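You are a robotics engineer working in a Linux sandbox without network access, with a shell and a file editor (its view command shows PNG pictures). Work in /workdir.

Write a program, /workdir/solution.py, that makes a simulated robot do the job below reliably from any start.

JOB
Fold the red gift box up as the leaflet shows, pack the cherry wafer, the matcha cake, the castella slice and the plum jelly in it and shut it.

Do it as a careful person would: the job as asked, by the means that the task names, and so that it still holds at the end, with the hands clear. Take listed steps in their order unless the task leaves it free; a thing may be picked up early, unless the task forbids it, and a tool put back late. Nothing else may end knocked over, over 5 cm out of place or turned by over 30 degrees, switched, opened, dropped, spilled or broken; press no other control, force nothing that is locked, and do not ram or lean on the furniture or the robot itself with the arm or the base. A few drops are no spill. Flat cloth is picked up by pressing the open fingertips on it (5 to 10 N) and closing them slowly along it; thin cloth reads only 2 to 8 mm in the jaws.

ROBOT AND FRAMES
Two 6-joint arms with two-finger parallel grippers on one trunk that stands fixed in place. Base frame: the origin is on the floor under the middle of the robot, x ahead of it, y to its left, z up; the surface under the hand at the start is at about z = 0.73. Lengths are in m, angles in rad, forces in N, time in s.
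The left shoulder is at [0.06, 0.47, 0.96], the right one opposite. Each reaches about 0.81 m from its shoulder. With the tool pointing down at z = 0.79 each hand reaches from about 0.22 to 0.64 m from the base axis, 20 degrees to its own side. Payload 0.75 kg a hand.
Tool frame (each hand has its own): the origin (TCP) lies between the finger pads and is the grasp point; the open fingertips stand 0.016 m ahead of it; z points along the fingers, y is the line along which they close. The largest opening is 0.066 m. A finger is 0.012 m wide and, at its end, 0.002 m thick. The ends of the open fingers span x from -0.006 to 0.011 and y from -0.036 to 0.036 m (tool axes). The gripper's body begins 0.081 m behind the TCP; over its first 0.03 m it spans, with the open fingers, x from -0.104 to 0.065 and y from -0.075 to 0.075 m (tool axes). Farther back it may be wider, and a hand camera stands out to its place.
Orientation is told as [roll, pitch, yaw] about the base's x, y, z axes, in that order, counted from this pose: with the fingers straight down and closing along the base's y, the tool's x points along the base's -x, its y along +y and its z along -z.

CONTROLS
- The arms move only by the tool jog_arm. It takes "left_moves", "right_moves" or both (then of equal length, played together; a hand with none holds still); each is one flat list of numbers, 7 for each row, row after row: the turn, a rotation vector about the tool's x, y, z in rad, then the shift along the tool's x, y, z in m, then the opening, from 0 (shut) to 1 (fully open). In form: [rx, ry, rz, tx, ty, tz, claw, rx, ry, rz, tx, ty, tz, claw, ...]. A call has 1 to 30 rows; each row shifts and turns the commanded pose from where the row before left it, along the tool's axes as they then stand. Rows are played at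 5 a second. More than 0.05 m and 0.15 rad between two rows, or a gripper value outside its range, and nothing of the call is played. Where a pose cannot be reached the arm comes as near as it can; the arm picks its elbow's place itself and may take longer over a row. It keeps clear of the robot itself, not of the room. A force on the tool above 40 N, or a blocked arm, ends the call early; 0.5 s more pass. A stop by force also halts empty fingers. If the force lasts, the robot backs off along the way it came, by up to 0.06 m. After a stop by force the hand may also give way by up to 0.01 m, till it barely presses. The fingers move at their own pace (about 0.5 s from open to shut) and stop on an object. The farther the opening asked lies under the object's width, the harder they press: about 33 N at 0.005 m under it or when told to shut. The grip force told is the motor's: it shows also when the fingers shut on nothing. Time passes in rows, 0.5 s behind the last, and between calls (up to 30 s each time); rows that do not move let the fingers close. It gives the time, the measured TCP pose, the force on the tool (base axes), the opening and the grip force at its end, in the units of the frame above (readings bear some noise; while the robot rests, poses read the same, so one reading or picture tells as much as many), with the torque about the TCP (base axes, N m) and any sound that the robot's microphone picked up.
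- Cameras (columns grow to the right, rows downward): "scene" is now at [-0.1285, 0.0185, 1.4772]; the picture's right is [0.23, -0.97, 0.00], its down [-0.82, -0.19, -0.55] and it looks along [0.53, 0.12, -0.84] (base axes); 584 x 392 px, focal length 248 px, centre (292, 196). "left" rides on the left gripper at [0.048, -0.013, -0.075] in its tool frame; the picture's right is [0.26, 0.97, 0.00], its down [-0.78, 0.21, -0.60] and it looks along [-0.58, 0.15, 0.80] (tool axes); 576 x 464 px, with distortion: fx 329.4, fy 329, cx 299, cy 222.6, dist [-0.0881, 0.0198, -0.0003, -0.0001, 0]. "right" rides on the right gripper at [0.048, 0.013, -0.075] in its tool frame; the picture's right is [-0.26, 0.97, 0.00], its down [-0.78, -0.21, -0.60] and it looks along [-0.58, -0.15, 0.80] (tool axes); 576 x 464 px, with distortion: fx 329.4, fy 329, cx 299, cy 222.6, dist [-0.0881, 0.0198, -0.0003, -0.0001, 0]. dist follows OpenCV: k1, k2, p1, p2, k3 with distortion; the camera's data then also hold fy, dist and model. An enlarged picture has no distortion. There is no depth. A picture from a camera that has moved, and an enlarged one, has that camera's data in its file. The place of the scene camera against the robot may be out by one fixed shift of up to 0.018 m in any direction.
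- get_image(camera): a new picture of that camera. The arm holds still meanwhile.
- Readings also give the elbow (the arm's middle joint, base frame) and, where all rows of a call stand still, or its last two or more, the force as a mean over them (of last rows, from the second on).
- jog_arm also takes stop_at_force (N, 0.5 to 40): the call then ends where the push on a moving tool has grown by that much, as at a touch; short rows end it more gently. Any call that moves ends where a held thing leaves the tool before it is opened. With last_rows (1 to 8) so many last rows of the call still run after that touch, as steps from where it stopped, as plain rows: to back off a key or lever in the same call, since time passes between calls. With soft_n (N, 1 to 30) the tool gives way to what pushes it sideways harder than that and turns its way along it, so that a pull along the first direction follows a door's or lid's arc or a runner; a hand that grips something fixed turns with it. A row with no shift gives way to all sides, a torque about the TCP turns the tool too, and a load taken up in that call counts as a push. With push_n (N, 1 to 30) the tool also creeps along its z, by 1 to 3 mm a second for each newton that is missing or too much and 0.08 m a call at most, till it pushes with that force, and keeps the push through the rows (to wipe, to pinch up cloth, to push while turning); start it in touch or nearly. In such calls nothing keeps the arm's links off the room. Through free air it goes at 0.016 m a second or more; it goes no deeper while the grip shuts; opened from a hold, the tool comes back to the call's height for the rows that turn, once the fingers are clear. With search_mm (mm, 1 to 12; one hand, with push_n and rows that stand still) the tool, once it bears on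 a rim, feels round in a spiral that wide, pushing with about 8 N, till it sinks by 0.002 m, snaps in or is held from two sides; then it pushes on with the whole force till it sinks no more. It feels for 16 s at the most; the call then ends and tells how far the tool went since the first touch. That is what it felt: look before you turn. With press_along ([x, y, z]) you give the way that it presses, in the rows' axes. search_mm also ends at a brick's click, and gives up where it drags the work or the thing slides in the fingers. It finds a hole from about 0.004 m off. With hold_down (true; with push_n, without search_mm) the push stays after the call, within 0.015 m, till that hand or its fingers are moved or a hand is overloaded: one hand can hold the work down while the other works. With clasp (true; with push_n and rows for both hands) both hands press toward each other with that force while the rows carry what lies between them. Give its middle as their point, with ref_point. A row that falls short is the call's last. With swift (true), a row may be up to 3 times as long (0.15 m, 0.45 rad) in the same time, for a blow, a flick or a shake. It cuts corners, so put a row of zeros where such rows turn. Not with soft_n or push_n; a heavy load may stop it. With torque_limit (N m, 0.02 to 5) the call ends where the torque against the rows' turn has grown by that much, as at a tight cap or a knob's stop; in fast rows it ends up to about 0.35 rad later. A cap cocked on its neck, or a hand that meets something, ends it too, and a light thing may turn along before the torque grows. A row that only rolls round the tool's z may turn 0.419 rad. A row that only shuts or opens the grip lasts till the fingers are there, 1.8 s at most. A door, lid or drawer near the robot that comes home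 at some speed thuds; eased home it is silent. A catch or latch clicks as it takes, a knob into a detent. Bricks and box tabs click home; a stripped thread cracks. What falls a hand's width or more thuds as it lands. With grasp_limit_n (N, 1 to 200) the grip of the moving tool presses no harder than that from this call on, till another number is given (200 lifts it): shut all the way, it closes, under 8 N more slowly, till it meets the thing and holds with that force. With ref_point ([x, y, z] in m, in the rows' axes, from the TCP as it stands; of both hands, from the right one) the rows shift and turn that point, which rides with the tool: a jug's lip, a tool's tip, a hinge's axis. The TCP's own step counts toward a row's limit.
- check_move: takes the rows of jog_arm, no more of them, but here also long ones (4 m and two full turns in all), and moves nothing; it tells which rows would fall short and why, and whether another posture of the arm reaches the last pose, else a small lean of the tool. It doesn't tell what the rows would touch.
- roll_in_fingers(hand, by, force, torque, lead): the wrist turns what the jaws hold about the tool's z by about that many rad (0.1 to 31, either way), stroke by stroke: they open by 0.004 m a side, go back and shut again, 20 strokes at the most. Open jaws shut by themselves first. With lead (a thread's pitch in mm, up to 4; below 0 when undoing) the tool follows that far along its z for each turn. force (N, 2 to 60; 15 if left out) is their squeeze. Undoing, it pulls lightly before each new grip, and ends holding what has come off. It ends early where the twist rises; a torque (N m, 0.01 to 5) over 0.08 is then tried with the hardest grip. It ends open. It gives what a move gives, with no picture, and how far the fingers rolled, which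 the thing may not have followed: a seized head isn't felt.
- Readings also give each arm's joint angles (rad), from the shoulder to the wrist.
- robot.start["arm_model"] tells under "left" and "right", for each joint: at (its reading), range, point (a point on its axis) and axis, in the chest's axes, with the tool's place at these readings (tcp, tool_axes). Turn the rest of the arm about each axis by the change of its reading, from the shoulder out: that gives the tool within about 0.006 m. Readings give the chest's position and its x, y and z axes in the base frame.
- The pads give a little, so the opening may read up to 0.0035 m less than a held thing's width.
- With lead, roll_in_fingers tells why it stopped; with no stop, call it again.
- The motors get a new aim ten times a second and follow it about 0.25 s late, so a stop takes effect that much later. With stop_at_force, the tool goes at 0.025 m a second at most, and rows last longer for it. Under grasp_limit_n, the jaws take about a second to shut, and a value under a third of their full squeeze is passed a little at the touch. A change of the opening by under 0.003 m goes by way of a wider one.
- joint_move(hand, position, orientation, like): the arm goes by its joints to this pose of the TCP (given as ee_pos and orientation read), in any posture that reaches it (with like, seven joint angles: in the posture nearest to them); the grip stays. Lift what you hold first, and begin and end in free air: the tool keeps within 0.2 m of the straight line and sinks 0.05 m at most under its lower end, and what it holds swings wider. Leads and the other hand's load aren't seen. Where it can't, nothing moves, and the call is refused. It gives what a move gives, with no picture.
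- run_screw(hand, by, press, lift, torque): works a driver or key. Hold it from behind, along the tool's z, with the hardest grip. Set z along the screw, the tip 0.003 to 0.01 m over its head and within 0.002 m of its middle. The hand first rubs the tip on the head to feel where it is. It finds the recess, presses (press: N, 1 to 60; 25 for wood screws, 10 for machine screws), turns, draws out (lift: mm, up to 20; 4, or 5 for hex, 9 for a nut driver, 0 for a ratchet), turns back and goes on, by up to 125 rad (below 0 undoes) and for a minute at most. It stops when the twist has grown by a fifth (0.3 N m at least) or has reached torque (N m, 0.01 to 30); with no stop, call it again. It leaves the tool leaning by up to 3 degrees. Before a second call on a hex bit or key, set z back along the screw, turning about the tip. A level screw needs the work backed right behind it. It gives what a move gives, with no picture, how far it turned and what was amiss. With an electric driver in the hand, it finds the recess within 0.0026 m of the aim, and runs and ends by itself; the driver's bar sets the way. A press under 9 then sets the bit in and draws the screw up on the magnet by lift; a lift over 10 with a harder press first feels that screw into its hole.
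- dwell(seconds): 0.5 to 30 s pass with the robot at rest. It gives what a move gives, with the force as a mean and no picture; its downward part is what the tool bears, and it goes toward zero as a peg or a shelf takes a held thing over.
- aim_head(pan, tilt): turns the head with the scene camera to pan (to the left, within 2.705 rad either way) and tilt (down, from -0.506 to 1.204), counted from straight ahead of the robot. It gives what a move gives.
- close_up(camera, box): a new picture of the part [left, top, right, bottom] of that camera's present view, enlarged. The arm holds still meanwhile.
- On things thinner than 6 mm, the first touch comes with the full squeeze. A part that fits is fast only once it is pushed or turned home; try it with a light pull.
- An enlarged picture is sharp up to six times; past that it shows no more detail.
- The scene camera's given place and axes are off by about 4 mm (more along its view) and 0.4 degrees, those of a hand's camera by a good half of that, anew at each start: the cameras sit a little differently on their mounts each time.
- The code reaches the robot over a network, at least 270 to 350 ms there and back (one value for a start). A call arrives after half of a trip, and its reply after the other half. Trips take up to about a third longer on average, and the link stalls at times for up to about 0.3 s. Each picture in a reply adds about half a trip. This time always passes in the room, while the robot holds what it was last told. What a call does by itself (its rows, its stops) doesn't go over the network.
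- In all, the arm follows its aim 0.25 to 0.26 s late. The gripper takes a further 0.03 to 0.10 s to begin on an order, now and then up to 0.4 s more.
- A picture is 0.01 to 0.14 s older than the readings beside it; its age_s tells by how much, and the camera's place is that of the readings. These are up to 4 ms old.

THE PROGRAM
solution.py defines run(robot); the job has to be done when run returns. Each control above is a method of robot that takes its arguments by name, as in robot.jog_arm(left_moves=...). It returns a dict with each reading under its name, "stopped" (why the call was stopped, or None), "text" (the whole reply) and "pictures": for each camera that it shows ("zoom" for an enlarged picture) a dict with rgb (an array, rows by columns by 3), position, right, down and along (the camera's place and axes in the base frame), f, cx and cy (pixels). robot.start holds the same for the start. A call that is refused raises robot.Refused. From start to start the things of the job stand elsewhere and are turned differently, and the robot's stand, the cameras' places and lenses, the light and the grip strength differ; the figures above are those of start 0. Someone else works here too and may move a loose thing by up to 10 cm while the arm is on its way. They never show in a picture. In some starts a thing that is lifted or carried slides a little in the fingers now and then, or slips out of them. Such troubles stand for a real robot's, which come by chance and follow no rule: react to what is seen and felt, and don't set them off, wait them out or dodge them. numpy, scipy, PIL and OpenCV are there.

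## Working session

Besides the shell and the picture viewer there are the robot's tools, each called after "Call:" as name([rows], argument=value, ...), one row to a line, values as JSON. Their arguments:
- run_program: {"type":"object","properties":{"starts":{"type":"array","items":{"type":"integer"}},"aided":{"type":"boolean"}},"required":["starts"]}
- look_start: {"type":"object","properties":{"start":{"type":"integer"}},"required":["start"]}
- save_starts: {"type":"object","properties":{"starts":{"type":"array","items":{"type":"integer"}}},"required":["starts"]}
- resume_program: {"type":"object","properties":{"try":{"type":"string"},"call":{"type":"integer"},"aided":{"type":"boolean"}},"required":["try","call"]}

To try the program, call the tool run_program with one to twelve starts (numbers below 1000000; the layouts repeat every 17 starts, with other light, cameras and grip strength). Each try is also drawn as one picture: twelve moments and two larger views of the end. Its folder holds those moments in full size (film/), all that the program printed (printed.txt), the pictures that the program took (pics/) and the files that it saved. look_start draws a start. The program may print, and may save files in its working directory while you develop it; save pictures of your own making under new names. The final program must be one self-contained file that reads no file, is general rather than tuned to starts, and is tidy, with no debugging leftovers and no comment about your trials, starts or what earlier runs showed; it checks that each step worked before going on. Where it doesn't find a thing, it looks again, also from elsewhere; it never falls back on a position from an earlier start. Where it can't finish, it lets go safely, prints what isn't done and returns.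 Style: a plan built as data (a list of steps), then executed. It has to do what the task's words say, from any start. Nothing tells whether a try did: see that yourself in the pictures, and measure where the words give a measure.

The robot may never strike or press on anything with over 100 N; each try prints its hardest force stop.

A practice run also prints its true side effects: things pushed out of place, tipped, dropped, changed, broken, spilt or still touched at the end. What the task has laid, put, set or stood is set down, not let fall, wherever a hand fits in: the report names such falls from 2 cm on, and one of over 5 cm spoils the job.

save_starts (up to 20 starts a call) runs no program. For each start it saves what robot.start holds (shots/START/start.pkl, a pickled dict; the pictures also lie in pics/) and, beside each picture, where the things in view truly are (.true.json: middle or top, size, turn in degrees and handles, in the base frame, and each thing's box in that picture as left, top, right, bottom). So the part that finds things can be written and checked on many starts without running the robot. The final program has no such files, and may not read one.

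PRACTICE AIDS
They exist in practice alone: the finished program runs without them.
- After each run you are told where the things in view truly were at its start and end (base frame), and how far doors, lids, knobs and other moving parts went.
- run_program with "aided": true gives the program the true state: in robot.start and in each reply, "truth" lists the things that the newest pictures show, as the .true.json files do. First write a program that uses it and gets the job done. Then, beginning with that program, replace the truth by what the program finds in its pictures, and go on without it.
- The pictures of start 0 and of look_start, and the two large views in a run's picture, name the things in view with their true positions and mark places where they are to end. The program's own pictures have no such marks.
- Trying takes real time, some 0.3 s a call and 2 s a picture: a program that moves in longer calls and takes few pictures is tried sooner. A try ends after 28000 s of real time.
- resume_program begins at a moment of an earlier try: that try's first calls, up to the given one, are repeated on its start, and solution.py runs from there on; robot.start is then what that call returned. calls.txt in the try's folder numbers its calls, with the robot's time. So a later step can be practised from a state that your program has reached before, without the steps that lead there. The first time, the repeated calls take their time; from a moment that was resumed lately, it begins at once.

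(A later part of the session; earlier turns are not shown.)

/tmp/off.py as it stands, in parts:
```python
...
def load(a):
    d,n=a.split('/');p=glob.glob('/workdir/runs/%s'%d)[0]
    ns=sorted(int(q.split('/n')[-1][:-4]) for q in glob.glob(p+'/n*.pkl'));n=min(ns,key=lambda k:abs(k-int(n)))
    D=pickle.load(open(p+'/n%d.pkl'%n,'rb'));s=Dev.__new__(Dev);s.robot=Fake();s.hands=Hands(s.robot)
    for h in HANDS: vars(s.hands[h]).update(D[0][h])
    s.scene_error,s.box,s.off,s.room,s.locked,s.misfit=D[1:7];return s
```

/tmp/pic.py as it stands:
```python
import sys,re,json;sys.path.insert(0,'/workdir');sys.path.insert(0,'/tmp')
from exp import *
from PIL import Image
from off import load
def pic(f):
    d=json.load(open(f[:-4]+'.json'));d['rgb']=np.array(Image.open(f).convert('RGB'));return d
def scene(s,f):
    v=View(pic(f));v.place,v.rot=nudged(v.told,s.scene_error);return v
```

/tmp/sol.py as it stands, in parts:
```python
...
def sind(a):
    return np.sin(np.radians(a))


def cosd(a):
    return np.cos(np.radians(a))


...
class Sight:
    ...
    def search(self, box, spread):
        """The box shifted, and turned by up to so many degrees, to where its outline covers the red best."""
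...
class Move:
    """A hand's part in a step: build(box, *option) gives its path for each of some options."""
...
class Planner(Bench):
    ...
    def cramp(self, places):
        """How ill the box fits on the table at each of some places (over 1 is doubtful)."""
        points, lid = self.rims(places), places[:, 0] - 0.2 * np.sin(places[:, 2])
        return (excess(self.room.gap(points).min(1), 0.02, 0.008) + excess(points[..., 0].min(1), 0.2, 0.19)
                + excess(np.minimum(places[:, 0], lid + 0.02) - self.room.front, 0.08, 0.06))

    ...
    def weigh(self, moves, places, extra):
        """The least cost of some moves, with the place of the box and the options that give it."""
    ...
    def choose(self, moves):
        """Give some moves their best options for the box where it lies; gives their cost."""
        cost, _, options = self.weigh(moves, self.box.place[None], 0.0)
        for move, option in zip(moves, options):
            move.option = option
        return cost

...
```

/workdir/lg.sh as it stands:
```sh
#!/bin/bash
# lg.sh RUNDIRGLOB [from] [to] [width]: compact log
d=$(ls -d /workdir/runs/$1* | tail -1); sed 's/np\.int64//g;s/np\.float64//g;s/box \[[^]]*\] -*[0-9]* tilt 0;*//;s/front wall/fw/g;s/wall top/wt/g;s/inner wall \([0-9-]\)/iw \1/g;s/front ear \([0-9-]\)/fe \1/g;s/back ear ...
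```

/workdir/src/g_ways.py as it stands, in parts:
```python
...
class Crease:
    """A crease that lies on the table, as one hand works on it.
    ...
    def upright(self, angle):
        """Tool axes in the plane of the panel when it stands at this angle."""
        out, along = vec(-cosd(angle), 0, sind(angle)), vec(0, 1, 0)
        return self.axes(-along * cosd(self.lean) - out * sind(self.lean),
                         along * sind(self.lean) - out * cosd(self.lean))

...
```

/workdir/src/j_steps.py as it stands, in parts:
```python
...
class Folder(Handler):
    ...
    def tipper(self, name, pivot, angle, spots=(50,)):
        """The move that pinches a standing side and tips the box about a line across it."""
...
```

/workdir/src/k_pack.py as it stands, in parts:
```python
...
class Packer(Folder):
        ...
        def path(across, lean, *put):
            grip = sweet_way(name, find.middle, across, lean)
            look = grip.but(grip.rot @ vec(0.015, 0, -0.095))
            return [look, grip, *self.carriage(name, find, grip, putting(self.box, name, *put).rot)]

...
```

```bash
cd /workdir; for d in runs/080* runs/081*; do n=$(basename $d); echo "- $n"; sed 's/np\.int64//g;s/np\.float64//g' $d/log.txt | awk '/^== stand the near side/{exit} /^heaved|^down/{print} /^LOC/{l=$0} /^Could/{print l} END{print l}' | sed 's/ [0-9]* #[0-9]* / /;s/back wall [0-9.-]*;*//;s/lid [0-9.-]*;*//;s/^LOC.*\*ns/   -> ns/;s/  */ /g;s/ w6[0-9.]*//' | grep -v '^down' | cut -c1-120 | paste - - ; done
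```

```text
- 080_start23
heaved r lag [-4.3 -1.8 4.5] box [0.354, -0.002, 0.804] -29 tilt 51; Lside 50.2; Rside 11.9; 	 -> ns 13-3
heaved r lag [-11.5 -2.5 -3.7] box [0.344, -0.015, 0.807] -36 tilt 55; Lside 53.7; Rside 12.1; 	 -> ns 22-4
- 080_start27
heaved r lag [-33.9 2.1 -7.9] box [0.408, -0.042, 0.736] -23 tilt 3; Lside 2.4 	 -> ns 9-1
heaved r lag [-11.9 -0.6 -2.7] box [0.359, -0.026, 0.807] -29 tilt 55; Lside 53.1; Rside 11.7; 	 -> ns 22-4
- 080_start32
heaved r lag [-32.8 1.6 -12. ] box [0.418, -0.06, 0.732] -25 tilt 0 	 -> ns -0+0
heaved r lag [-33.6 0.4 -8.3] box [0.409, -0.093, 0.737] -34 tilt 4; Lside 3.6 	 -> ns 7-2
heaved r lag [-12.6 -2.6 0. ] box [0.377, -0.067, 0.807] -36 tilt 54; Lside 52.5; Rside 11.8; Lwing 7.2 	 -> ns 22-4 fs 6-2
- 080_start33
heaved r lag [-34.1 3.3 -11.2] box [0.414, -0.065, 0.732] -25 tilt 0 	 -> ns -0-1
heaved r lag [-36.9 2.8 -9. ] box [0.404, -0.079, 0.736] -35 tilt 3; Lside 2.5 	 -> ns 5-1
heaved r lag [-10.1 -0.1 2.2] box [0.373, -0.055, 0.806] -36 tilt 54; Lside 52; Rside 12.8; Lwing 6.8 	 -> ns 22-6 nbe 1+5 fs 6-1
- 080_start34
heaved r lag [-2.4 -2.6 2.7] box [0.357, -0.064, 0.804] -25 tilt 51; Lside 49.4; Rside 12.3; 	 -> ns 19-2
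- 080_start35
heaved r lag [-34.7 2.6 -11.2] box [0.392, -0.041, 0.735] -23 tilt 2; Lside 1.8 	 -> ns 9-2
heaved r lag [-14. 0.2 -1.5] box [0.353, -0.024, 0.808] -25 tilt 55; Lside 53.4; Rside 12.3; 	 -> ns 22-4
- 080_start37
heaved r lag [-2.2 -3.5 1.6] box [0.375, -0.053, 0.803] -29 tilt 51; Lside 49.8; Rside 11.3; Lfront ear 1.7; 	 -> ns 19-3
- 080_start39
heaved r lag [-35.1 5.3 -6.9] box [0.409, -0.059, 0.735] -27 tilt 2; Lside 1.9 	 -> ns 9-1
heaved r lag [-14.3 -1.4 -0.5] box [0.369, -0.037, 0.807] -35 tilt 55; Lside 53.2; Rside 11.6; 	 -> ns 22-4
- 080_start41
heaved l lag [-2.7 -0.3 3.1] box [0.389, 0.085, 0.802] -150 tilt 50; Rside 49.4; Lside 12.8; 	 -> ns 19-2
- 080_start43
heaved l lag [-38. 1. -6.] box [0.379, 0.002, 0.736] -149 tilt 2 	 -> ns 9+0
heaved l lag [-15.6 -3.5 -2.8] box [0.341, -0.019, 0.811] -145 tilt 56; Rside 53.8; Lside 10.1; front wall 2; 	 -> ns 22-2
- 080_start45
heaved l lag [-32.1 3.7 -9.7] box [0.411, 0.066, 0.735] -154 tilt 2; Rside 1.7 	 -> ns 9-2
heaved l lag [-13.4 0.3 -1.2] box [0.371, 0.058, 0.807] -144 tilt 55; Rside 53.2; Lside 12.1; 	 -> ns 22-5
- 080_start46
heaved r lag [-4. -3.5 3.8] box [0.354, -0.009, 0.805] -25 tilt 51; Lside 50.3; Rside 11.6; 	 -> ns 20-3
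- 081_start47
heaved l lag [-32.9 4.5 -10.2] box [0.415, 0.062, 0.738] -156 tilt 4; Rside 3.6 	 -> ns 9-3
heaved l lag [-11.9 -2.1 -0.7] box [0.373, 0.062, 0.807] -145 tilt 54; Rside 52.4; Lside 11.4; 	 -> ns 22-2
- 081_start48
heaved r lag [-34.7 0.2 -7.8] box [0.4, -0.041, 0.735] -34 tilt 2; Lside 1.9 	 -> ns 8-2
heaved r lag [-12.8 -1.4 0.1] box [0.369, -0.016, 0.807] -35 tilt 54; Lside 52.8; Rside 12.1; 	 -> ns 22-3
- 081_start50
heaved r lag [-32.8 4.3 -9.8] box [0.414, -0.062, 0.732] -25 tilt 0 	 -> ns 2-0
heaved r lag [-4.6 -0.2 2.6] box [0.372, -0.059, 0.804] -36 tilt 51; Lside 50.1; Rside 13; 	 -> ns 20-3
- 081_start51
heaved r lag [-31.9 4.6 -8.2] box [0.379, -0.062, 0.732] -27 tilt 0 	 -> ns 2-1
heaved r lag [-8.4 -0.7 0.8] box [0.344, -0.044, 0.806] -29 tilt 53; Lside 51.1; Rside 11.5; 	 -> ns 21-3
- 081_start52
heaved r lag [-34.5 5.1 -8.6] box [0.39, -0.042, 0.733] -24 tilt 1 	 -> ns 4-1
heaved r lag [-6.3 -0.5 0.7] box [0.356, -0.024, 0.805] -25 tilt 53; Lside 50.8; Rside 12.7; 	 -> ns 21-2
- 081_start53
heaved r lag [-36.7 3.4 -8.1] box [0.391, -0.017, 0.732] -29 tilt 0 	 -> ns -0+0
heaved r lag [-35.3 3. -8.2] box [0.391, -0.016, 0.735] -29 tilt 2; Lside 2.2 	 -> ns 7+1
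heaved r lag [-7.3 -1.1 -4.8] box [0.35, 0.005, 0.805] -36 tilt 53; Lside 52.1; Rside 11.4; 	 -> ns 22-1 fs 7-1
- 081_start54
heaved r lag [-2.8 -3.1 2.3] box [0.372, -0.046, 0.803] -29 tilt 50; Lside 49.1; Rside 11.4; Lfront ear 1.6; 	 -> ns 19-5
- 081_start55
heaved r lag [-35.8 -1.1 -8.5] box [0.308, 0.007, 0.756] -46 tilt 50; Rside 18.1; 	 -> ns 0+1
heaved r lag [-27.1 0.1 -8.8] box [0.374, 0.012, 0.8] -37 tilt 45; Lside 40; Rside 64.6; 	 -> ns 8-3 nbe 1+7 fs 43+1
heaved r lag [-29.7 -0.8 -10.7] box [0.35, -0.007, 0.805] -41 tilt 51; Lside 44.6; Rside 50.8; 	 -> ns 15-6 nbe 1+7
heaved r lag [-31.6 -0.3 -11.2] box [0.346, -0.008, 0.806] -43 tilt 52; Lside 44.8; Rside 49; 	 -> ns 16-4 nbe 1+6
heaved r lag [ 19.3 -8.6 -11.3] box [0.314, -0.026, 0.803] -71 tilt 55; Lside 35.1; Rside 81.1; 	 -> ns 17-1 nbe 1+6
- 081_start56
heaved r lag [-4. -1. 3.2] box [0.382, -0.047, 0.803] -30 tilt 51; Lside 49.5; Rside 11.8; 	 -> ns 19-2
- 081_start58
heaved l lag [-32.5 5.2 -10.9] box [0.423, 0.103, 0.736] -152 tilt 3; Rside 2.6 	 -> ns 9-2
heaved l lag [-7.9 -4. -2.1] box [0.387, 0.082, 0.808] -150 tilt 54; Rside 51.3; Lside 9.9; 	 -> ns 21-3
- 081_start59
heaved l lag [-32.4 3.3 -6.9] box [0.408, 0.105, 0.737] -146 tilt 3; Rside 3.3 	 -> ns 10-4
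heaved l lag [-12.6 -0.2 0.4] box [0.375, 0.083, 0.808] -144 tilt 54; Rside 52.1; Lside 12.4; Rwing 7.4 	 -> ns 22-4
- 081_start62
heaved l lag [-30.7 4.4 -9.1] box [0.409, 0.08, 0.735] -152 tilt 2; Rside 2.1 	 -> ns 9-2
heaved l lag [-10.2 -1.1 -3.3] box [0.378, 0.057, 0.807] -151 tilt 54; Rside 52.1; Lside 12.4; 	 -> ns 21-3
```

```bash
cd /workdir; cat src/k_pack.py
```

```text
from j_steps import *  # DEV
import pickle  # DEV
# ----------------------------------------------------------------- packing

GRIP = 12                   # N with which a sweet is held
MARGIN = 20 * MM            # by which a carried sweet clears what it passes
GLIMPSED, SEEN, FLAT = 0.2, 0.45, 0.8       # scores from which a sweet is worth a look, is seen, and surely lies flat
SWEET_LEANS = (0, -20, 20)


def sweet_way(name, middle, across, lean):
    """The open jaws round a sweet with this middle, closing along a level line."""
    across = unit(across * (1, 1, 0) + 1e-6)
    along = np.cross(UP, across)
    rot = axes(along * sind(lean) - UP * cosd(lean), across)
    return Way(middle - 4.5 * MM * UP + 6 * MM * sind(lean) * along, rot, min(SWEETS[name].width * MM + 0.018, JAW))


def level_widths(name, find):
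    """The most nearly level lines along which the jaws can span a sweet."""
    widths = find.rot.T[:1 + (SWEETS[name].width == SWEETS[name].length)]
    return widths[np.abs(widths[:, 2]) < np.abs(widths[:, 2]).min() + 0.2]


def on_edge(name, find):
    """Whether a sweet stands so that the jaws cannot span it."""
    return abs(level_widths(name, find)[0, 2]) > 0.55


def slot(box, name):
    """Where a sweet's middle is to be in the box."""
    sweet = SWEETS[name]
    v = 64 - sweet.length / 2 if sweet.hand == box.lid_hand else sweet.length / 2 - 59
    return box.point(sweet.u, v, (CARD + THICK / 2) / MM)


def putting(box, name, facing, lean):
    return sweet_way(name, slot(box, name), facing * box.basis[:, 0], lean)


def hanging(name, find, grip, rot):
    """The corners of a held sweet, counted from the fingertips, once the hand has turned to these axes."""
    return (sweet_corners(name, find.middle, find.rot) - grip.p) @ grip.rot @ rot.T


def setting(box, name, find, grip, rot):
    """The waypoint at which a held sweet touches the floor of the box so that, let go, it lies at its place."""
    corners, along = hanging(name, find, grip, rot), np.cross(UP, rot[:, 1])
    middle, low = corners.mean(0), corners[corners[:, 2].argmin()]
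    lie = (middle - low) @ along
    rest = vec(*middle[:2], low[2] + THICK / 2) + (np.sign(lie) * SWEETS[name].length * MM / 2 - lie) * along
    return Way(slot(box, name) - rest, rot, speed=0.03)


class Packer(Folder):
    """The steps that put the sweets into the box."""

    def look_closely(self, name, point):
        return spot_sweet(self.close_up(point + vec((0.06, 0.06, 0.01), (-0.06, -0.06, -0.01))), name, point)

    def find_sweet(self, name):
        """The scene camera looks for a sweet; failing that, each hand's camera, from its rest and over the table."""
        guesses = sweet_guesses(self.picture("scene"), name, self.room.outline)
        find = best_find(self.look_closely(name, guess) for guess in guesses)
        for hand, y in product(HANDS, (0.43, 0.15)):
            if find.score > SEEN:
                break
            self.hands.swing(hand, [self.rest_way(hand).but(p=vec(0.32, SIDE[hand] * y, 0.96))])
            view = self.picture(hand)
            guesses = sweet_guesses(view, name, self.room.outline)
            find = best_find([find, *(spot_sweet(view, name, guess) for guess in guesses)])
            self.rest(hand)
        if find.score < GLIMPSED:
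            raise Trouble("the %s is not to be seen" % name)
        return find

    def survey(self, hand, name, find):
        """A hand's camera looks at a sweet from several sides, to tell whether it is tilted or lies on something."""
        views, aim = [], vec(*find.middle[:2], LYING + 0.01)
        for roll in (-70, 0, 70):
            rot = leaning(self.hands[hand], aim, 12, 0, roll)
            self.hands.swing(hand, [Way(aim - rot @ vec(-0.04, 0, 0.11), rot, JAW)])
            views.append(self.picture(hand))
            views[-1].hidden |= self.box.hides(views[-1], aim)
        fit = fit_sweet(views, name, aim)
        pickle.dump((views, name, aim, self.robot.last.get('truth')), open('s%d.pkl' % self.robot.n, 'wb'))  # DEV
        if fit.score < SEEN:
            raise Trouble("the %s is not where it was" % name)
        print('  survey', round(fit.score, 2), np.round((fit.middle - find.middle) * 1e3), np.round(fit.rot[2], 2))  # DEV
        if abs(fit.rot[2, 2]) > cosd(15) and fit.middle[2] < LYING + 0.008:
            return best_find(spot_sweet(view, name, vec(*fit.middle[:2], LYING)) for view in views)
        return fit

    def packed(self, name):
        """Whether a sweet is seen lying at its place in the box, clear of where the flap comes down."""
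        find = self.look_closely(name, slot(self.box, name))
        off = self.box.basis.T @ (find.middle - slot(self.box, name))
        print('  packed?', name, round(find.score, 2), np.round(self.box.basis.T @ (find.middle - slot(self.box, name)) * 1e3))  # DEV
        return find.score > 0.55 and np.linalg.norm(off) < 0.014 and off[1] > -0.0075

    def check_sweets(self):
        """Pack anew a sweet that has been shoved from its place."""
        for name in SWEETS:
            if not self.packed(name):
                self.pack(name)
                raise Trouble("the %s had left its place" % name)

    def clearance(self, points):
        """How far points on the table are from the card that stands up."""
        rim = self.box.rim(16)
        return cdist(np.array(points)[:, :2], rim[rim[:, 2] > TABLE + 0.015, :2]).min(1)

    def carriage(self, name, find, grip, rot):
        """The path that takes a held sweet to its place in the box, no higher than it must."""
        place, rim = setting(self.box, name, find, grip, rot), self.box.rim(16)
        ways = [grip.towards(place, s) for s in np.linspace(0, 1, 15)]
        near = cdist([way.p[:2] for way in ways], rim[:, :2]) < 0.045 + np.linalg.norm(place.p - grip.p) / 14
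        tops = np.maximum.accumulate(np.where(near, rim[:, 2], LYING + THICK / 2).max(1))
        return [way.but(p=vec(*way.p[:2], top + MARGIN - hanging(name, find, grip, way.rot)[:, 2].min()), gap=0.0,
                        speed=0.15) for way, top in zip(ways, tops)] + [place]

    def fetching(self, hand, name, find):
        """The easiest path to look at a sweet, take it and put it into the box."""
        def path(across, lean, *put):
            grip = sweet_way(name, find.middle, across, lean)
            look = grip.but(grip.rot @ vec(0.015, 0, -0.095))
            return [look, grip, *self.carriage(name, find, grip, putting(self.box, name, *put).rot)]

        def cost(path):
            grip, spin = path[1], path[-1].rot @ path[1].rot.T
            fingers = [grip.p + side * grip.gap / 2 * grip.rot[:, 1] for side in BOTH]
            tilt = np.arccos(min(abs(spin[2] @ find.rot[:, 2]), 1.0))
            return (self.hands[hand].postures(*poses(path))[1].min() + 6 * tilt + np.hypot(*grip.rot[:2, 2])
                    + excess(np.linalg.norm(turn_of(spin)), 0.5, 3.0)
                    + excess(self.clearance(fingers).min(), 0.025, 0.012))

        lines = find.rot.T[2:] if on_edge(name, find) else level_widths(name, find)
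        takes = [side * line for side in BOTH for line in lines]
        return min((path(*option) for option in product(takes, SWEET_LEANS, BOTH, SWEET_LEANS)), key=cost)

    def pack(self, name):
        find = self.find_sweet(name)
        hand = HANDS[int(find.middle[1] < 0)]
        self.stage((Move(hand, lambda box, *put: [putting(box, name, *put)], BOTH, SWEET_LEANS),))
        for _ in range(3):
            self.approach(hand, self.fetching(hand, name, find))
            before, find = find, spot_sweet(self.picture(hand), name, find.middle)
            print('  sweet', name, round(before.score, 2), round(find.score, 2), np.round((find.middle - before.middle) * 1e3))  # DEV
            if np.linalg.norm(find.middle - before.middle) < 0.008 or find.score < GLIMPSED:
                break
        if find.score < FLAT:
            find = self.survey(hand, name, find)
        path = self.fetching(hand, name, find)
        self.approach(hand, path)
        try:
            if self.grasp(hand, name, find, path[1]):
                return self.carry(hand, name, find, path[-1].rot)
        finally:
            self.set_down(hand, path[1], path[-1])
        if abs(find.rot[2, 2]) < cosd(15) or self.clearance([find.middle])[0] < 0.045 or self.failures > 2:
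            self.nudge(hand, name, find, path[1].rot)
        raise Trouble("the jaws could not take the %s" % name)

    def sink(self, hand, goal):
        """Lower a hand to a waypoint in short steps, making up for how it trails; tells whether nothing barred it."""
        arm = self.hands[hand]
        self.hands.move({hand: [goal.but(p=vec(*goal.p[:2], max(goal.p[2] + 0.065, LYING + 0.07))),
                                goal.but(0.048 * UP, speed=0.06)]})
        trail = np.clip(arm.way.p - arm.tip()[0], -8 * MM, 8 * MM) * (0.7, 0.7, 1)
        for height in (0.034, 0.022, 0.01, 0.0, 0.0):
            self.hands.move({hand: goal.but(height * UP + trail, speed=0.06)})
            short = arm.tip()[0][2] - goal.p[2] - height
            print('    sink', height, np.round(trail * 1e3, 1), np.round((arm.tip()[0] - goal.p - height * UP) * 1e3, 1))  # DEV
            if short > 8 * MM or not height and short < 2.5 * MM:
                break
            trail -= 0.5 * short * UP
        return short < 4 * MM

    def grasp(self, hand, name, find, grip):
        """Take a sweet; tells whether the jaws hold it across its width."""
        arm = self.hands[hand]
        if on_edge(name, find) or not self.sink(hand, grip.but(MM * UP)):
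            return False
        self.hands.move({hand: [arm.way.but(gap=0.0)] * 3}, grasp_limit_n=GRIP)
        self.st('grip', hand)  # DEV
        if arm.width < 5 * MM:
            raise Trouble("the %s is not where it was" % name)
        return self.grips(hand, name)

    def grips(self, hand, name):
        return abs(self.hands[hand].width - SWEETS[name].width * MM) < 5 * MM

    def carry(self, hand, name, find, rot):
        """Take a held sweet over the box, see how it hangs in the jaws by then, and lower it to its place."""
        arm = self.hands[hand]
        grip = Way(*arm.tip())
        find = find._replace(middle=find.middle + grip.rot[:, 1] * (grip.rot[:, 1] @ (grip.p - find.middle)))
        *over, place = self.carriage(name, find, grip, rot)
        self.hands.move({hand: over}, carrying=True)
        self.st('leg', hand)  # DEV
        if not self.grips(hand, name):
            raise Trouble("the %s slipped in the %s hand" % (name, hand))
        view, now = self.picture(hand), Way(*arm.tip())
        middle = now.p + hanging(name, find, grip, now.rot).mean(0)
        seen = spot_sweet(view, name, middle)
        print('  held', round(seen.score, 2), np.round(self.box.basis.T @ (seen.middle - middle) * 1e3))  # DEV
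        if seen.score > SEEN and abs(find.rot[2, 2]) > cosd(15):
            along = np.cross(UP, rot[:, 1])
            place = place.but(along * (along @ (middle - seen.middle)))
        self.hands.move({hand: [place.but(p=vec(*place.p[:2], arm.way.p[2]), speed=0.1),
                                place.but(0.015 * UP, speed=0.1), place]}, carrying=True)
        self.st('leg', hand)  # DEV

    def nudge(self, hand, name, find, rot):
        """The fingertips come down on a sweet and draw it towards free room, or astride one on edge and tip it over."""
        astride = on_edge(name, find) and abs(find.rot[2, 2]) < 0.4 and self.failures % 3 != 0
        shifts = 0.04 * turns(UP, np.radians(np.arange(0, 360, 180 if astride else 45))) @ rot[:, 1]
        room = np.minimum(self.clearance(find.middle + shifts), 0.06)
        room[3 * self.failures % len(room)] += 0.008
        height = sweet_corners(name, find.middle, find.rot)[:, 2].max()
        self.sink(hand, Way(vec(*find.middle[:2], height - 0.01), rot, 0.034 if astride else 0.012))
        self.hands.move({hand: self.hands[hand].way.but(shifts[room.argmax()], speed=0.04)})
        self.st('nudged', hand)  # DEV

    def set_down(self, hand, *places):
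        """Open the jaws; what they still hold high up is first taken to the nearest of some places."""
        arm = self.hands[hand]
        goal = min(places, key=lambda way: np.linalg.norm(way.p - arm.way.p)).but(gap=0.0, speed=0.05)
        if arm.way.gap < 0.01 and arm.width > 0.015 and arm.way.p[2] > goal.p[2] + 0.015:
            self.hands.move({hand: [goal.but(p=vec(*goal.p[:2], arm.way.p[2])), goal]})
        free = arm.way.but(gap=min(max(arm.width, 0.02) + 0.01, JAW))
        self.hands.move({hand: [free] * 4 + [free.but(p=vec(*free.p[:2], CLEAR - 0.03), speed=0.1)]}, grasp_limit_n=200)
```

```bash
cd /workdir; ./lg.sh 081_start54 150 215 200 | sed 's/wt [0-9.]*;*//;s/iw [0-9.]*;*//;s/lid flap [0-9.]*;*//;s/[LR]wing [0-9.]*;*//g'; echo; ./lg.sh 081_start52 155 178 200 | sed 's/wt [0-9.]*;*//;s/iw [0-9.]*;*//;s/lid flap [0-9.]*;*//;s/[LR]wing [0-9.]*;*//g'
```

```text
tipped 1250 #452 r lag [ 1.7 -1.3 -2.2] w1.6 box [0.397, -0.063, 0.74] -1 tilt 4;   
scoop 1257 #455 l lag [ 0.2 -1.8 2.5] w3.0     
free 1282 #463 l lag [3.3 1.3 0.3] w35.1   
LOC [405. -56. -0.] mis 0.001 err [ 0.8 0. -0.1] +6 -5 *flap 52-1
== pack the cherry wafer 1285 #466    
 staged 0.0 [('l', 1, -20)]
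 sweet cherry wafer 0.79 0.93 [ 0. -1. 0.]
 sink 0.034 [ 0.2 -0.5 -0.4] [-0.2 0. -0.6]
 sink 0.022 [ 0.2 -0.5 -0.1] [-0.2 -0.4 -0.8]
 sink 0.01 [ 0.2 -0.5 0.3] [0.3 0.2 0.6]
 sink 0.0 [ 0.2 -0.5 -0. ] [-0.8 -0.4 -0.3]
grip 1318 #481 l lag [ 2.1 -0.2 -0.5] w51.2 cherry [0.366, 0.458, 0.743] 179 tilt 0;     
FAULT stopped in row 15 (left hand): the held thing left the tool; the commanded pose is now the measured one
LOC [404. -56. -0.] mis 0.001 err [-0.2 -0. -0.2] +6 -5
 packed? cherry wafer 0.0 [-7. 15. 0.]
Could not yet pack the cherry wafer: a move ended early (stopped in row 15 (left hand): the held thing left the tool; the commanded pose is now the measured one).
== pack the cherry wafer 1340 #491 cherry [0.367, 0.338, 0.762] 179 tilt 0;    
 staged 0.0 [('l', -1, 20)]
 sweet cherry wafer 0.86 0.78 [-17. -30. 0.]
 sweet cherry wafer 0.78 0.85 [4. 5. 0.]
 sink 0.034 [ 0.7 1.4 -0.1] [-0.7 0.5 -0.2]
 sink 0.022 [ 0.7 1.4 -0. ] [-0.8 0.6 0.4]
 sink 0.01 [ 0.7 1.4 -0.2] [-1.4 1.1 -1.1]
 sink 0.0 [0.7 1.4 0.3] [-0.7 0.6 -0.5]
grip 1369 #507 l lag [-0.5 -0.2 -1.1] w49.4 cherry [0.37, 0.341, 0.763] 177 tilt 0;   
leg 1374 #508 l lag [-1.6 0.8 0.1] w49.3 cherry [0.364, 0.002, 0.828] 177 tilt 0;   
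 held 0.51 [19. 1. 0.]
leg 1377 #510 l lag [ 0.3 -1. -0.3] w49.3 cherry [0.365, -0.006, 0.769] 178 tilt 23; Lbe 85;   
LOC [404. -56. -0.] mis 0.000 err [-0.2 -0. -0.2] +6 -5 nbe 85+10
 packed? cherry wafer 0.8 [-0. 14. 0.]
== pack the matcha cake 1385 #515 cherry [0.365, -0.004, 0.742] 176 tilt 0;    
 staged 0.0 [('r', 1, 0)]
 sweet matcha cake 0.66 0.9 [-4. 2. 0.]
 sink 0.034 [ 0.4 0.6 -0.2] [ 0. -0.2 0.7]
 sink 0.022 [ 0.4 0.6 -0.5] [ 0.1 0.2 -0.2]
 sink 0.01 [ 0.4 0.6 -0.4] [0.4 0.3 0.2]
 sink 0.0 [ 0.4 0.6 -0.5] [-0.6 0.4 -0.2]
grip 1408 #527 r lag [-0.8 0.7 -0.7] w39.3 matcha [0.445, -0.397, 0.743] 171 tilt 0;    
leg 1412 #528 r lag [-1.3 -1.2 -1.3] w39.5 matcha [0.363, -0.085, 0.808] -178 tilt 0;   Lbe 84.9;  
 held 0.87 [-1. 1. 0.]
leg 1415 #530 r lag [-1.6 -2.5 -0.1] w39.5 matcha [0.363, -0.087, 0.742] -178 tilt 0;   Lbe 84.9;  
LOC [404. -56. -0.] mis 0.002 err [-0.2 -0.1 -0.2] +6 -5 nbe 85+10
 packed? matcha cake 0.69 [ 1. -2. 0.]
== pack the castella slice 1424 #535 matcha [0.364, -0.086, 0.742] -178 tilt 0;    
 staged 0.7 [('l', -1, 20)]
 sweet castella slice 0.75 0.97 [-1. 0. 0.]
 sink 0.034 [1.2 0.1 0.9] [-2.4 -0. -0.3]
 sink 0.022 [1.2 0.1 1.1] [-0.1 -0.4 0.7]
 sink 0.01 [1.2 0.1 0.7] [-2.1 -0.4 -0.2]
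 sink 0.0 [1.2 0.1 0.8] [-0.2 -0.2 0.7]
grip 1449 #549 l lag [ 0.5 0.4 -1. ] w37.2 castel [0.365, 0.362, 0.744] 178 tilt 0;  Lbe 84.9;  
LOC [404. -56. -0.] mis 0.002 err [-0.2 -0.1 -0.2] +6 -6 nbe 85+10
 packed? castella slice 0.33 [ 45. -10. 0.]
Could not yet pack the castella slice: DROPPED on purpose.
== pack the castella slice 1468 #559 castel [0.475, -0.032, 0.752] -70 tilt 90;    
 staged 0.0 [('r', 1, 20)]
 sweet castella slice 0.37 0.51 [-26. 3. 0.]
 sweet castella slice 0.51 0.45 [4. 0. 0.]
 survey 0.86 [ 3. -1. 6.] [-0.99 0.01 -0.14]
 sink 0.034 [1.6 1. 0.4] [-0.5 0.4 0.7]
 sink 0.022 [1.6 1. 0. ] [-0.2 0.2 0.3]
 sink 0.01 [ 1.6 1. -0.1] [-1.3 -0.8 -2.1]
 sink 0.0 [1.6 1. 0.9] [-1.3 -0.6 -1.1]
nudged 1535 #592 r lag [ 2. -0.5 2.9] w34.1 castel [0.441, -0.029, 0.752] -23 tilt 90;   Lbe 84.9 
LOC [368. -53. -0.] mis 0.003 err [-0.5 -0.3 0.1] +6 -6 nbe 85+9
 packed? castella slice 0.38 [ 45. -10. 0.]

scoop 1239 #446 l lag [-0.9 -2.2 -1.1] w1.9 box [0.384, -0.061, 0.733] 8 tilt 1;  Lbe 92.1; lid 2.1;     
free 1263 #454 l lag [ 0.5 -0.9 -3.4] w34.5    Lbe 91.9; Rside 89.3 
LOC [378. -58. 8.] mis 0.002 err [-1.2 -0.6 0.1] *flap 52+1 nbe 92-12
== pack the cherry wafer 1266 #457   
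 staged 0.0 [('l', 1, -20)]
 sweet cherry wafer 0.87 0.92 [-4. -3. 0.]
 sink 0.034 [-1.1 0.9 2.1] [ 0. -0.9 0.1]
 sink 0.022 [-1.1 0.9 2.1] [-0.2 -0.3 0.5]
 sink 0.01 [-1.1 0.9 1.8] [-0.6 -0. 0. ]
 sink 0.0 [-1.1 0.9 1.8] [-0.7 -0. 0. ]
grip 1293 #471 l lag [-0.1 -1. -3.1] w51.6 cherry [0.396, 0.445, 0.743] -33 tilt 0;   
FAULT stopped in row 9 (left hand): the held thing left the tool; the commanded pose is now the measured one
FAULT stopped in row 1 (left hand): the force on the tool passed its limit at 40 N (the readings are from after the stop); the commanded pose is now the measured one
LOC [378. -58. 8.] mis 0.001 err [-0.9 -0.6 0.1] nbe 92-12
 packed? cherry wafer 0.0 [27. 0. 0.]
Could not yet pack the cherry wafer: a move ended early (stopped in row 1 (left hand): the force on the tool passed its limit at 40 N (the readings are from after the stop); the commanded pose is now 
== pack the cherry wafer 1312 #482 cherry [0.386, 0.436, 0.743] -29 tilt 0;   
 staged 0.0 [('l', -1, 20)]
 sweet cherry wafer 0.85 0.93 [-4. -3. 0.]
 sink 0.034 [-0. 0.2 -0.4] [-0.9 -0.1 -0.9]
 sink 0.022 [-0. 0.2 0.1] [-0.4 0. -0.1]
 sink 0.01 [-0. 0.2 0.1] [-0.8 -0.5 -0.2]
 sink 0.0 [-0. 0.2 0.2] [-0.3 -0.4 0.6]
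grip 1338 #496 l lag [-0.1 0.2 -1. ] w51.3 cherry [0.386, 0.436, 0.744] -29 tilt 0;   
```

```bash
cd /workdir; ./lg.sh 081_start58 250 300 220 | sed 's/wt [0-9.]*;*//;s/iw [0-9.]*;*//;s/plum j \[[^]]*\] -*[0-9]* tilt [0-9]*;//'; echo; l=$(grep -n '^== shut the lid' runs/081_start53/log.txt | head -1 | cut -d: -f1); ./lg.sh 081_start53 $l $((l+16)) 220 | sed 's/wt [0-9.]*;*//;s/iw [0-9.]*;*//;s/plum j \[[^]]*\] -*[0-9]* tilt [0-9]*;//'
```

```text
Could not yet raise the back wall: the pictures don't show it done.
== raise the back wall 1790 #674  lid flap 42.1;  Rwing 97; Lwing 95.7 
 staged 0.6 [('l', 'far side', -30, -1, 0), ('r', -30, 1, 0)]
held 1824 #683 l lag [ 0.3 -5.3 -1.8] w2.0 r lag [ 3.2 4.1 -0.3] w66.2  lid flap 51.3; lid 79.8;  Lbe 122.2; Rwing 97.3; Rbe 120 
LOC [369. -79. 2.] mis 0.001 err [ 0.4 -2. -0.4] *bw 20-5 *lid 44+1 flap 51-1
Could not yet raise the back wall: the pictures don't show it done.
== raise the back wall 1840 #690   Rwing 97.1; Rside 89.9 
 place 1.3 -> 0.2 [ 0.38 -0.08 -20.001]
 slide ('near side', -40, 1, -15, 'left') 0.0
LOC [380. -80. -20.] mis 0.001 err [-0.3 -0.5 -0.2] 
 staged 0.0 [('l', 'far side', -30, 1, 0), ('r', -30, 1, 20)]
held 1894 #708 l lag [ 2.4 -5. -0.5] w4.8 r lag [ 8.5 16.5 -3.9] w66.0  lid flap 53; lid 85.4;  Lbe 91.2; Rwing 97; Lwing 20.6 
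LOC [377. -85. -18.] mis 0.011 err [-1.2 -0.3 0.2] *bw 18+7 *lid 45-7 flap 53-8 nw 97-12 fw 47+39
== shut the lid 1909 #715   lid flap 52.7; Rwing 97; lid 45.4 
 place 4.5 -> 0.2 [ 0.34 -0.08 -5. ]
 slide ('far side', 40, 1, 15, 'left') 0.0
LOC [340. -80. -6.] mis 0.002 err [-0.2 0.1 0. ] bw 17+1 lid 45-2 flap 53-1 nw 97-2 fw 47+2
 staged 0.0 [('r', 1, 0), ('l', 1, -20)]
astride 1952 #729 r lag [13.8 10.2 5.9] w63.0   lid 101.6; back wall 43.7; Rwing 137.1; Rbe 130.3; Lwing 47.4 
flap 1957 #730 r lag [4.1 2.3 2.1] w63.0 l lag [-1.3 -1.2 0.4] w0.2  lid 105; back wall 37.3;  Rwing 134.8; Rbe 130.5; Lwing 47.4 
tuck 1958 #731 r lag [4.1 1.7 2.2] w63.0 l lag [-2. 0.1 -0.2] w0.2  lid 108.2; back wall 36.7;  Rwing 138.2; Rbe 130.7; Lwing 47.1 
tuck 1960 #732 r lag [4. 1.6 2.1] w62.8 l lag [-2.8 2.8 1. ] w0.2  lid 108.2; back wall 36.7;  Rwing 138.2; Rbe 130.8; Lwing 46.9 
tuck 1961 #733 r lag [4.1 1.4 2.1] w62.8 l lag [-3.4 4.7 2.8] w0.2  lid 108.3; back wall 36.7;  Rwing 138.2; Rbe 130.9; Lwing 46.7 
tuck 1962 #734 r lag [4.1 1.4 2. ] w62.8 l lag [-3.8 8.4 4.5] w0.2  lid 108.3; back wall 36.7;  Rwing 138.2; Rbe 131; Lwing 46.6 
tuck 1963 #735 r lag [3.9 0.7 4.6] w62.8 l lag [-1.7 9.5 4.6] w0.2  lid 110.3;  back wall 37.1; Rwing 141.5; Rbe 131.3; Lwing 38.7 
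tuck 1964 #736 r lag [ 4.4 -0.1 7. ] w62.8 l lag [-2.6 9.1 6.2] w0.2  lid 112.7;  back wall 37.6; Rwing 145.9; Rbe 131.6 
off 1967 #738 r lag [ 4.9 -0.9 8. ] w62.9 l lag [-1. -1.9 0.4] w0.2  lid 115.1;  back wall 37.4; Rwing 150.5; Rbe 131.7; Lwing 11.8 
down 1976 #743 r lag [ 5.9 -3.8 12.8] w63.3  lid 117.9; back wall 40.3; Lbe 120.8; Rwing 161.3; Rbe 132; Lwing -31.1 
LOC [339. -92. -6.] mis 0.064 err [ 0.1 25.9 -0.1] *bw 28+58 *lid 93-88 flap 51+53 nw 97-30 fw -3+53
LOC [339. -93. -6.] mis 0.048 err [ 0.5 25.1 0.1] *bw 28+65 *lid 93-97 *flap 51-2 *ns 89+1 *nbe 93-1 *nw 97-36 *fs 89-2 *fbe 91-3 *fw -3+45
LOC [339. -94. -6.] mis 0.047 err [ 0.2 24. 0.1] *bw 28+56 *lid 93-86 *flap 51-5 *ns 89+2 *nbe 93-1 *nw 97-31 *fs 89-2 *fbe 91-6 *fw -3+51
Could not yet shut the lid: the pictures don't show it done.
== shut the lid 1984 #752   Rside 89.3; Lside 89.1; lid flap 50.9; Rwing 97.2 
 place 0.9 -> 0.2 [ 0.34 -0.04 5. ]
 slide ('far side', -40, -1, -15, 'left') 0.0
LOC [341. -46. 5.] mis 0.041 err [-6. 35.1 -0. ] bw 20+55 lid 70-53 flap 51-7 nw 97-30 fbe 91-7 fw -3+50
LOC [341. -38. 5.] mis 0.048 err [-6.5 42.5 -0.1] *bw 20+64 lid 70-62 *flap 51-7 *ns 89+3 *nbe 93-1 *nw 97-31 *fs 89-3 *fbe 91-6 *fw -3+51
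LOC [341. -38. 5.] mis 0.047 err [-6.5 42.6 -0.2] *bw 20+63 lid 70-62 *flap 51-7 *ns 89+3 *nbe 93-1 *nw 97-30 *fs 89-3 *fbe 91-7 *fw -3+51
 staged 0.4 [('r', 1, -20), ('l', 1, 0)]
astride 2060 #770 r lag [1.4 0.6 1.1] w63.0    lid 113.3; back wall 22.6; Lbe 91.2; lid flap 50.9; Rwing 130.2; Rbe 132.2; Lwing -3.2 
flap 2065 #771 r lag [-0.1 0.5 -1.1] w62.7 l lag [-1.2 -1.6 0.1] w0.1  lid 102.8; back wall 19.4;  lid flap 50.9; Lbe 91.1;  Rwing 113.6; Lwing -3.2; Rbe 129.7 
tuck 2067 #772 r lag [ 0.3 0.4 -0.4] w62.9 l lag [-3.3 1.8 -0.7] w0.1  lid 105.4; back wall 19.6;  lid flap 50.9;  Lbe 91.1; Rwing 116; Lwing -3.1; Rbe 132 
tuck 2068 #773 r lag [ 0.4 0.2 -0.5] w62.5 l lag [-5.9 5.2 -0.2] w0.1  lid 105.5; back wall 19.6; lid flap 50.9;   Lbe 91.1; Rwing 116.2; Lwing -3.1; Rbe 132.1 
tuck 2069 #774 r lag [ 0.4 0.2 -0.5] w62.5 l lag [-6.2 6.1 1.6] w0.1  lid 105.5; back wall 19.6; lid flap 50.9;  Lbe 91.1;  Rwing 116.2; Lwing -3.1; Rbe 132.1 
tuck 2070 #775 r lag [ 0.3 0.1 -0.5] w62.5 l lag [-7. 8.7 3.5] w0.1  lid 105.6; lid flap 50.9; back wall 19.6;  Lbe 91.1;  Rwing 116.3; Lwing -3.1; Rside 89.7 
tuck 2071 #776 r lag [ 0.6 -0.2 -0.3] w62.8 l lag [-6.2 10.1 6.4] w0.1  lid 111.1; lid flap 50.9; back wall 18.4;   Lbe 91.1; Rwing 123.1; Rside 89.7; Lwing -3.1 
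tuck 2072 #777 r lag [ 1.1 -0.8 -0.4] w62.8 l lag [-7.3 10.1 5.4] w0.1  lid 117.2; back wall 17.3; lid flap 50.9;   Lbe 91.1; Rside 89.7; Rwing 130.2; Lside 89.7 
off 2075 #779 r lag [ 1.4 1.4 -1.8] w62.8 l lag [ 0.5 -1.1 0.6] w0.1   lid 122.4;  back wall 14; lid flap 50.9; Lbe 91.1; Rwing 134.2; Rbe 132.4; Lwing -3.1 
down 2085 #784 r lag [ 2.4 5.9 -4.2] w62.4  lid 136.2; Lbe 93; Rwing 143.9; Rbe 132.6; Lwing -5.2; lid flap 50.9; Lside 89.7; Rside 89.7;  
LOC [345. -80. 4.] mis 0.038 err [-4.3 30.1 0.7] +6 *bw 16+62 *lid 94-79 flap 51+53 nw 97-34 fbe 91-5 fw -3+49
LOC [344. -82. 4.] mis 0.029 err [-5.2 28.1 0.7] +6 *bw 16+60 *lid 94-76 *flap 51+53 *ns 90+3 *nbe 93-4 *nw 97-35 *fs 90-4 *fbe 91-6 *fw -3+97

== shut the lid 1631 #603  lid flap 51.6; lid 25.5;  Lwing 95.5;  Lside 89.4 
 place 1.5 -> 1.5 [ 0.4 -0.06 5. ]
 staged 1.5 [('l', 1, 0), ('r', 1, 0)]
astride 1654 #608 l lag [ 0.1 -2.3 1. ] w64.0    back wall 90.5; lid 59.3; Rbe 90; lid flap 51.6; Lwing 95.5 
flap 1660 #609 l lag [-0.3 -2. -1.7] w63.9 r lag [-1.7 0.7 0.3] w0.0  lid flap 52.1; back wall 90.5;  lid 71.4; Rbe 90;  Lwing 95.5 
tuck 1661 #610 l lag [-1.8 -0.6 -2.7] w63.9 r lag [-1.5 0.3 -1.9] w0.0  lid flap 52.1; back wall 90.5;  lid 72.2;  Rbe 90; Lwing 95.5 
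tuck 1662 #611 l lag [-2. -0.4 -3.2] w64.0 r lag [-3.1 1.6 -1.7] w0.0  lid flap 60.4; back wall 87;  lid 76.4;  Rbe 90; Lwing 95.5 
tuck 1663 #612 l lag [-2.1 -0.1 -3.2] w64.2 r lag [-2.9 1.9 -1.8] w0.0  lid flap 81.7;  back wall 85.7; lid 77.6;  Rbe 89.6; Lbe 89.3; Lwing 95.5 
tuck 1664 #613 l lag [-1.6 0.2 -3.3] w64.2 r lag [-1.8 0.7 -1. ] w0.0  lid flap 98.5;  back wall 85.7; lid 77.4;  Rbe 89.3; Lbe 89.3; Lwing 95.5 
tuck 1666 #614 l lag [ 2. 3.6 -5.6] w64.5 r lag [-1.4 4.3 0.6] w0.0  lid flap 98.5;  back wall 86.3;  lid 82.1; Rbe 89.4; Lbe 89.3; Lwing 95.5 
tuck 1667 #615 l lag [ 3.5 4.8 -5.8] w64.5 r lag [-1.1 4.9 1.5] w0.0   lid flap 96.7;  back wall 86.9; lid 87.1; Rbe 89.4; Lbe 89.4; Lwing 95.5 
off 1670 #617 l lag [ 3.6 3. -3.4] w64.2 r lag [-0.8 0.9 -0.9] w0.0   back wall 87.1; lid flap 90.5; lid 87.4;  Rbe 89.5; Lbe 89.4; Lwing 95.5 
down 1679 #622 l lag [ 4.2 2.6 -1.9] w63.9  back wall 89.5; lid 93; Rbe 89.6; Lwing 95.5; Rside 90.3; Lside 89.6; lid flap 87;  
LOC [388. -57. 6.] mis 0.001 err [-0.4 -0.1 -0.3] *bw 88+0 *lid 95+1 fbe 90-5
END cpu 164 1687 #627    lid flap 84.8; Lside 89.6; Lwing 95.5 
```

```bash
cd /workdir; cat /tmp/off.py; cat > /tmp/rc.py <<'E'
import sys;sys.path.insert(0,'/tmp')
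from pic import *
def flapway(c,a,b,f,pull=0):
    r=c.width-DEPTH
    return c.way(-47.8*cosd(a)-153.2*cosd(a+b)-r*cosd(a+b+f),1.5+47.8*sind(a)+153.2*sind(a+b)+r*sind(a+b+f),c.upright(a+b+f))
for run in ('081_start51','081_start58','081_start47','081_start59','081_start48'):
    n=int(re.search(r'#(\d+)',[l for l in open('runs/%s/log.txt'%run) if l.startswith('== raise')][0]).group(1))
    s=load('%s/%d'%(run,n));F,L=s.box.front_hand,s.box.lid_hand
    for A,f1 in ((90,50),(90,25),(90,5),(78,50),(78,25)):
        def build(box,*o):
            c=Crease(box,'back wall',L,*o)
            return [flapway(c,a*A,a*12,52+(f1-52)*a) for a in np.linspace(0,1,7)]
        m=Move(L,build,(-30,0,30),BOTH,(-45,-30,-15,0,15,30,45));t=s.tipper(F,-82,0,(-30,))
        fit=s.cramp(PLACES);P=PLACES[fit<1.5]
        c,p,o=s.weigh([t,m],P,fit[fit<1.5])
        print(run,A,f1,'here %.1f'%s.choose([t,m]),'best %.1f'%c,np.round(p*(1,1,57.3),2),o)
E
python3 /tmp/rc.py
```

```text
import sys,re;sys.path.insert(0,'/workdir')
from exp import *
class Fake:
    Refused=KeyError
    def __init__(s): s.start=pickle.load(open('/workdir/shots/0/start.pkl','rb'));s.n=0
def load(a):
    d,n=a.split('/');p=glob.glob('/workdir/runs/%s'%d)[0]
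    ns=sorted(int(q.split('/n')[-1][:-4]) for q in glob.glob(p+'/n*.pkl'));n=min(ns,key=lambda k:abs(k-int(n)))
    D=pickle.load(open(p+'/n%d.pkl'%n,'rb'));s=Dev.__new__(Dev);s.robot=Fake();s.hands=Hands(s.robot)
    for h in HANDS: vars(s.hands[h]).update(D[0][h])
    s.scene_error,s.box,s.off,s.room,s.locked,s.misfit=D[1:7];return s
081_start51 90 50 here 34.4 best 0.2 [  0.38  -0.02 -35.  ] [('far side', -30, 1, 15), (-30, 1, 30)]
081_start51 90 25 here 18.5 best 0.0 [  0.34   0.06 -35.  ] [('far side', -30, 1, 15), (-30, 1, 15)]
081_start51 90 5 here 6.7 best 0.0 [  0.34   0.02 -25.  ] [('far side', -30, 1, 15), (0, 1, 15)]
081_start51 78 50 here 17.0 best 0.0 [  0.34   0.06 -35.  ] [('far side', -30, 1, 15), (-30, 1, 15)]
081_start51 78 25 here 4.9 best 0.0 [  0.38  -0.   -25.  ] [('far side', -30, 1, 15), (-30, 1, 15)]
081_start58 90 50 here 88.3 best 0.9 [  0.48  -0.02 -35.  ] [('far side', -30, 1, 15), (0, 1, 45)]
081_start58 90 25 here 60.6 best 0.7 [  0.46  -0.06 -35.  ] [('far side', -30, 1, 15), (0, 1, 45)]
081_start58 90 5 here 22.4 best 0.1 [  0.34  -0.08 -35.  ] [('far side', -30, 1, 0), (-30, 1, 30)]
081_start58 78 50 here 61.5 best 0.6 [  0.34  -0.08 -35.  ] [('far side', -30, 1, 0), (-30, 1, 30)]
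081_start58 78 25 here 25.3 best 0.1 [  0.36  -0.08 -35.  ] [('far side', -30, 1, 0), (-30, 1, 30)]
081_start47 90 50 here 31.5 best 0.1 [  0.4  -0.  -35. ] [('far side', -30, 1, 15), (-30, 1, 30)]
081_start47 90 25 here 15.6 best 0.0 [  0.38   0.02 -35.  ] [('far side', -30, 1, 15), (0, 1, 30)]
081_start47 90 5 here 6.3 best 0.0 [  0.34  -0.   -35.  ] [('far side', -30, 1, 0), (-30, 1, 15)]
081_start47 78 50 here 13.8 best 0.0 [  0.42  -0.02 -35.  ] [('far side', -30, 1, 15), (-30, 1, 30)]
081_start47 78 25 here 4.8 best 0.0 [  0.34  -0.02 -30.  ] [('far side', -30, 1, 15), (-30, 1, 15)]
081_start59 90 50 here 91.3 best 0.7 [  0.48  -0.04 -35.  ] [('far side', -30, -1, -15), (0, 1, 45)]
081_start59 90 25 here 63.1 best 0.7 [  0.48  -0.04 -35.  ] [('far side', -30, -1, -15), (0, 1, 45)]
081_start59 90 5 here 27.9 best 0.1 [  0.36  -0.08 -35.  ] [('far side', -30, 1, 0), (-30, 1, 30)]
081_start59 78 50 here 63.9 best 0.3 [  0.34  -0.08 -35.  ] [('far side', -30, 1, 0), (-30, 1, 30)]
081_start59 78 25 here 28.1 best 0.1 [  0.38  -0.08 -35.  ] [('far side', -30, 1, 0), (-30, 1, 30)]
081_start48 90 50 here 32.3 best 0.0 [  0.42  -0.   -35.  ] [('far side', -30, 1, 15), (-30, 1, 30)]
081_start48 90 25 here 15.6 best 0.0 [  0.4    0.02 -30.  ] [('far side', -30, 1, 15), (0, 1, 30)]
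081_start48 90 5 here 5.9 best 0.0 [  0.36   0.06 -35.  ] [('far side', -30, 1, 15), (30, 1, 30)]
081_start48 78 50 here 14.1 best 0.0 [  0.42  -0.   -35.  ] [('far side', -30, 1, 15), (-30, 1, 30)]
081_start48 78 25 here 4.3 best 0.0 [  0.42  -0.02 -30.  ] [('far side', -30, 1, 15), (0, 1, 30)]
```

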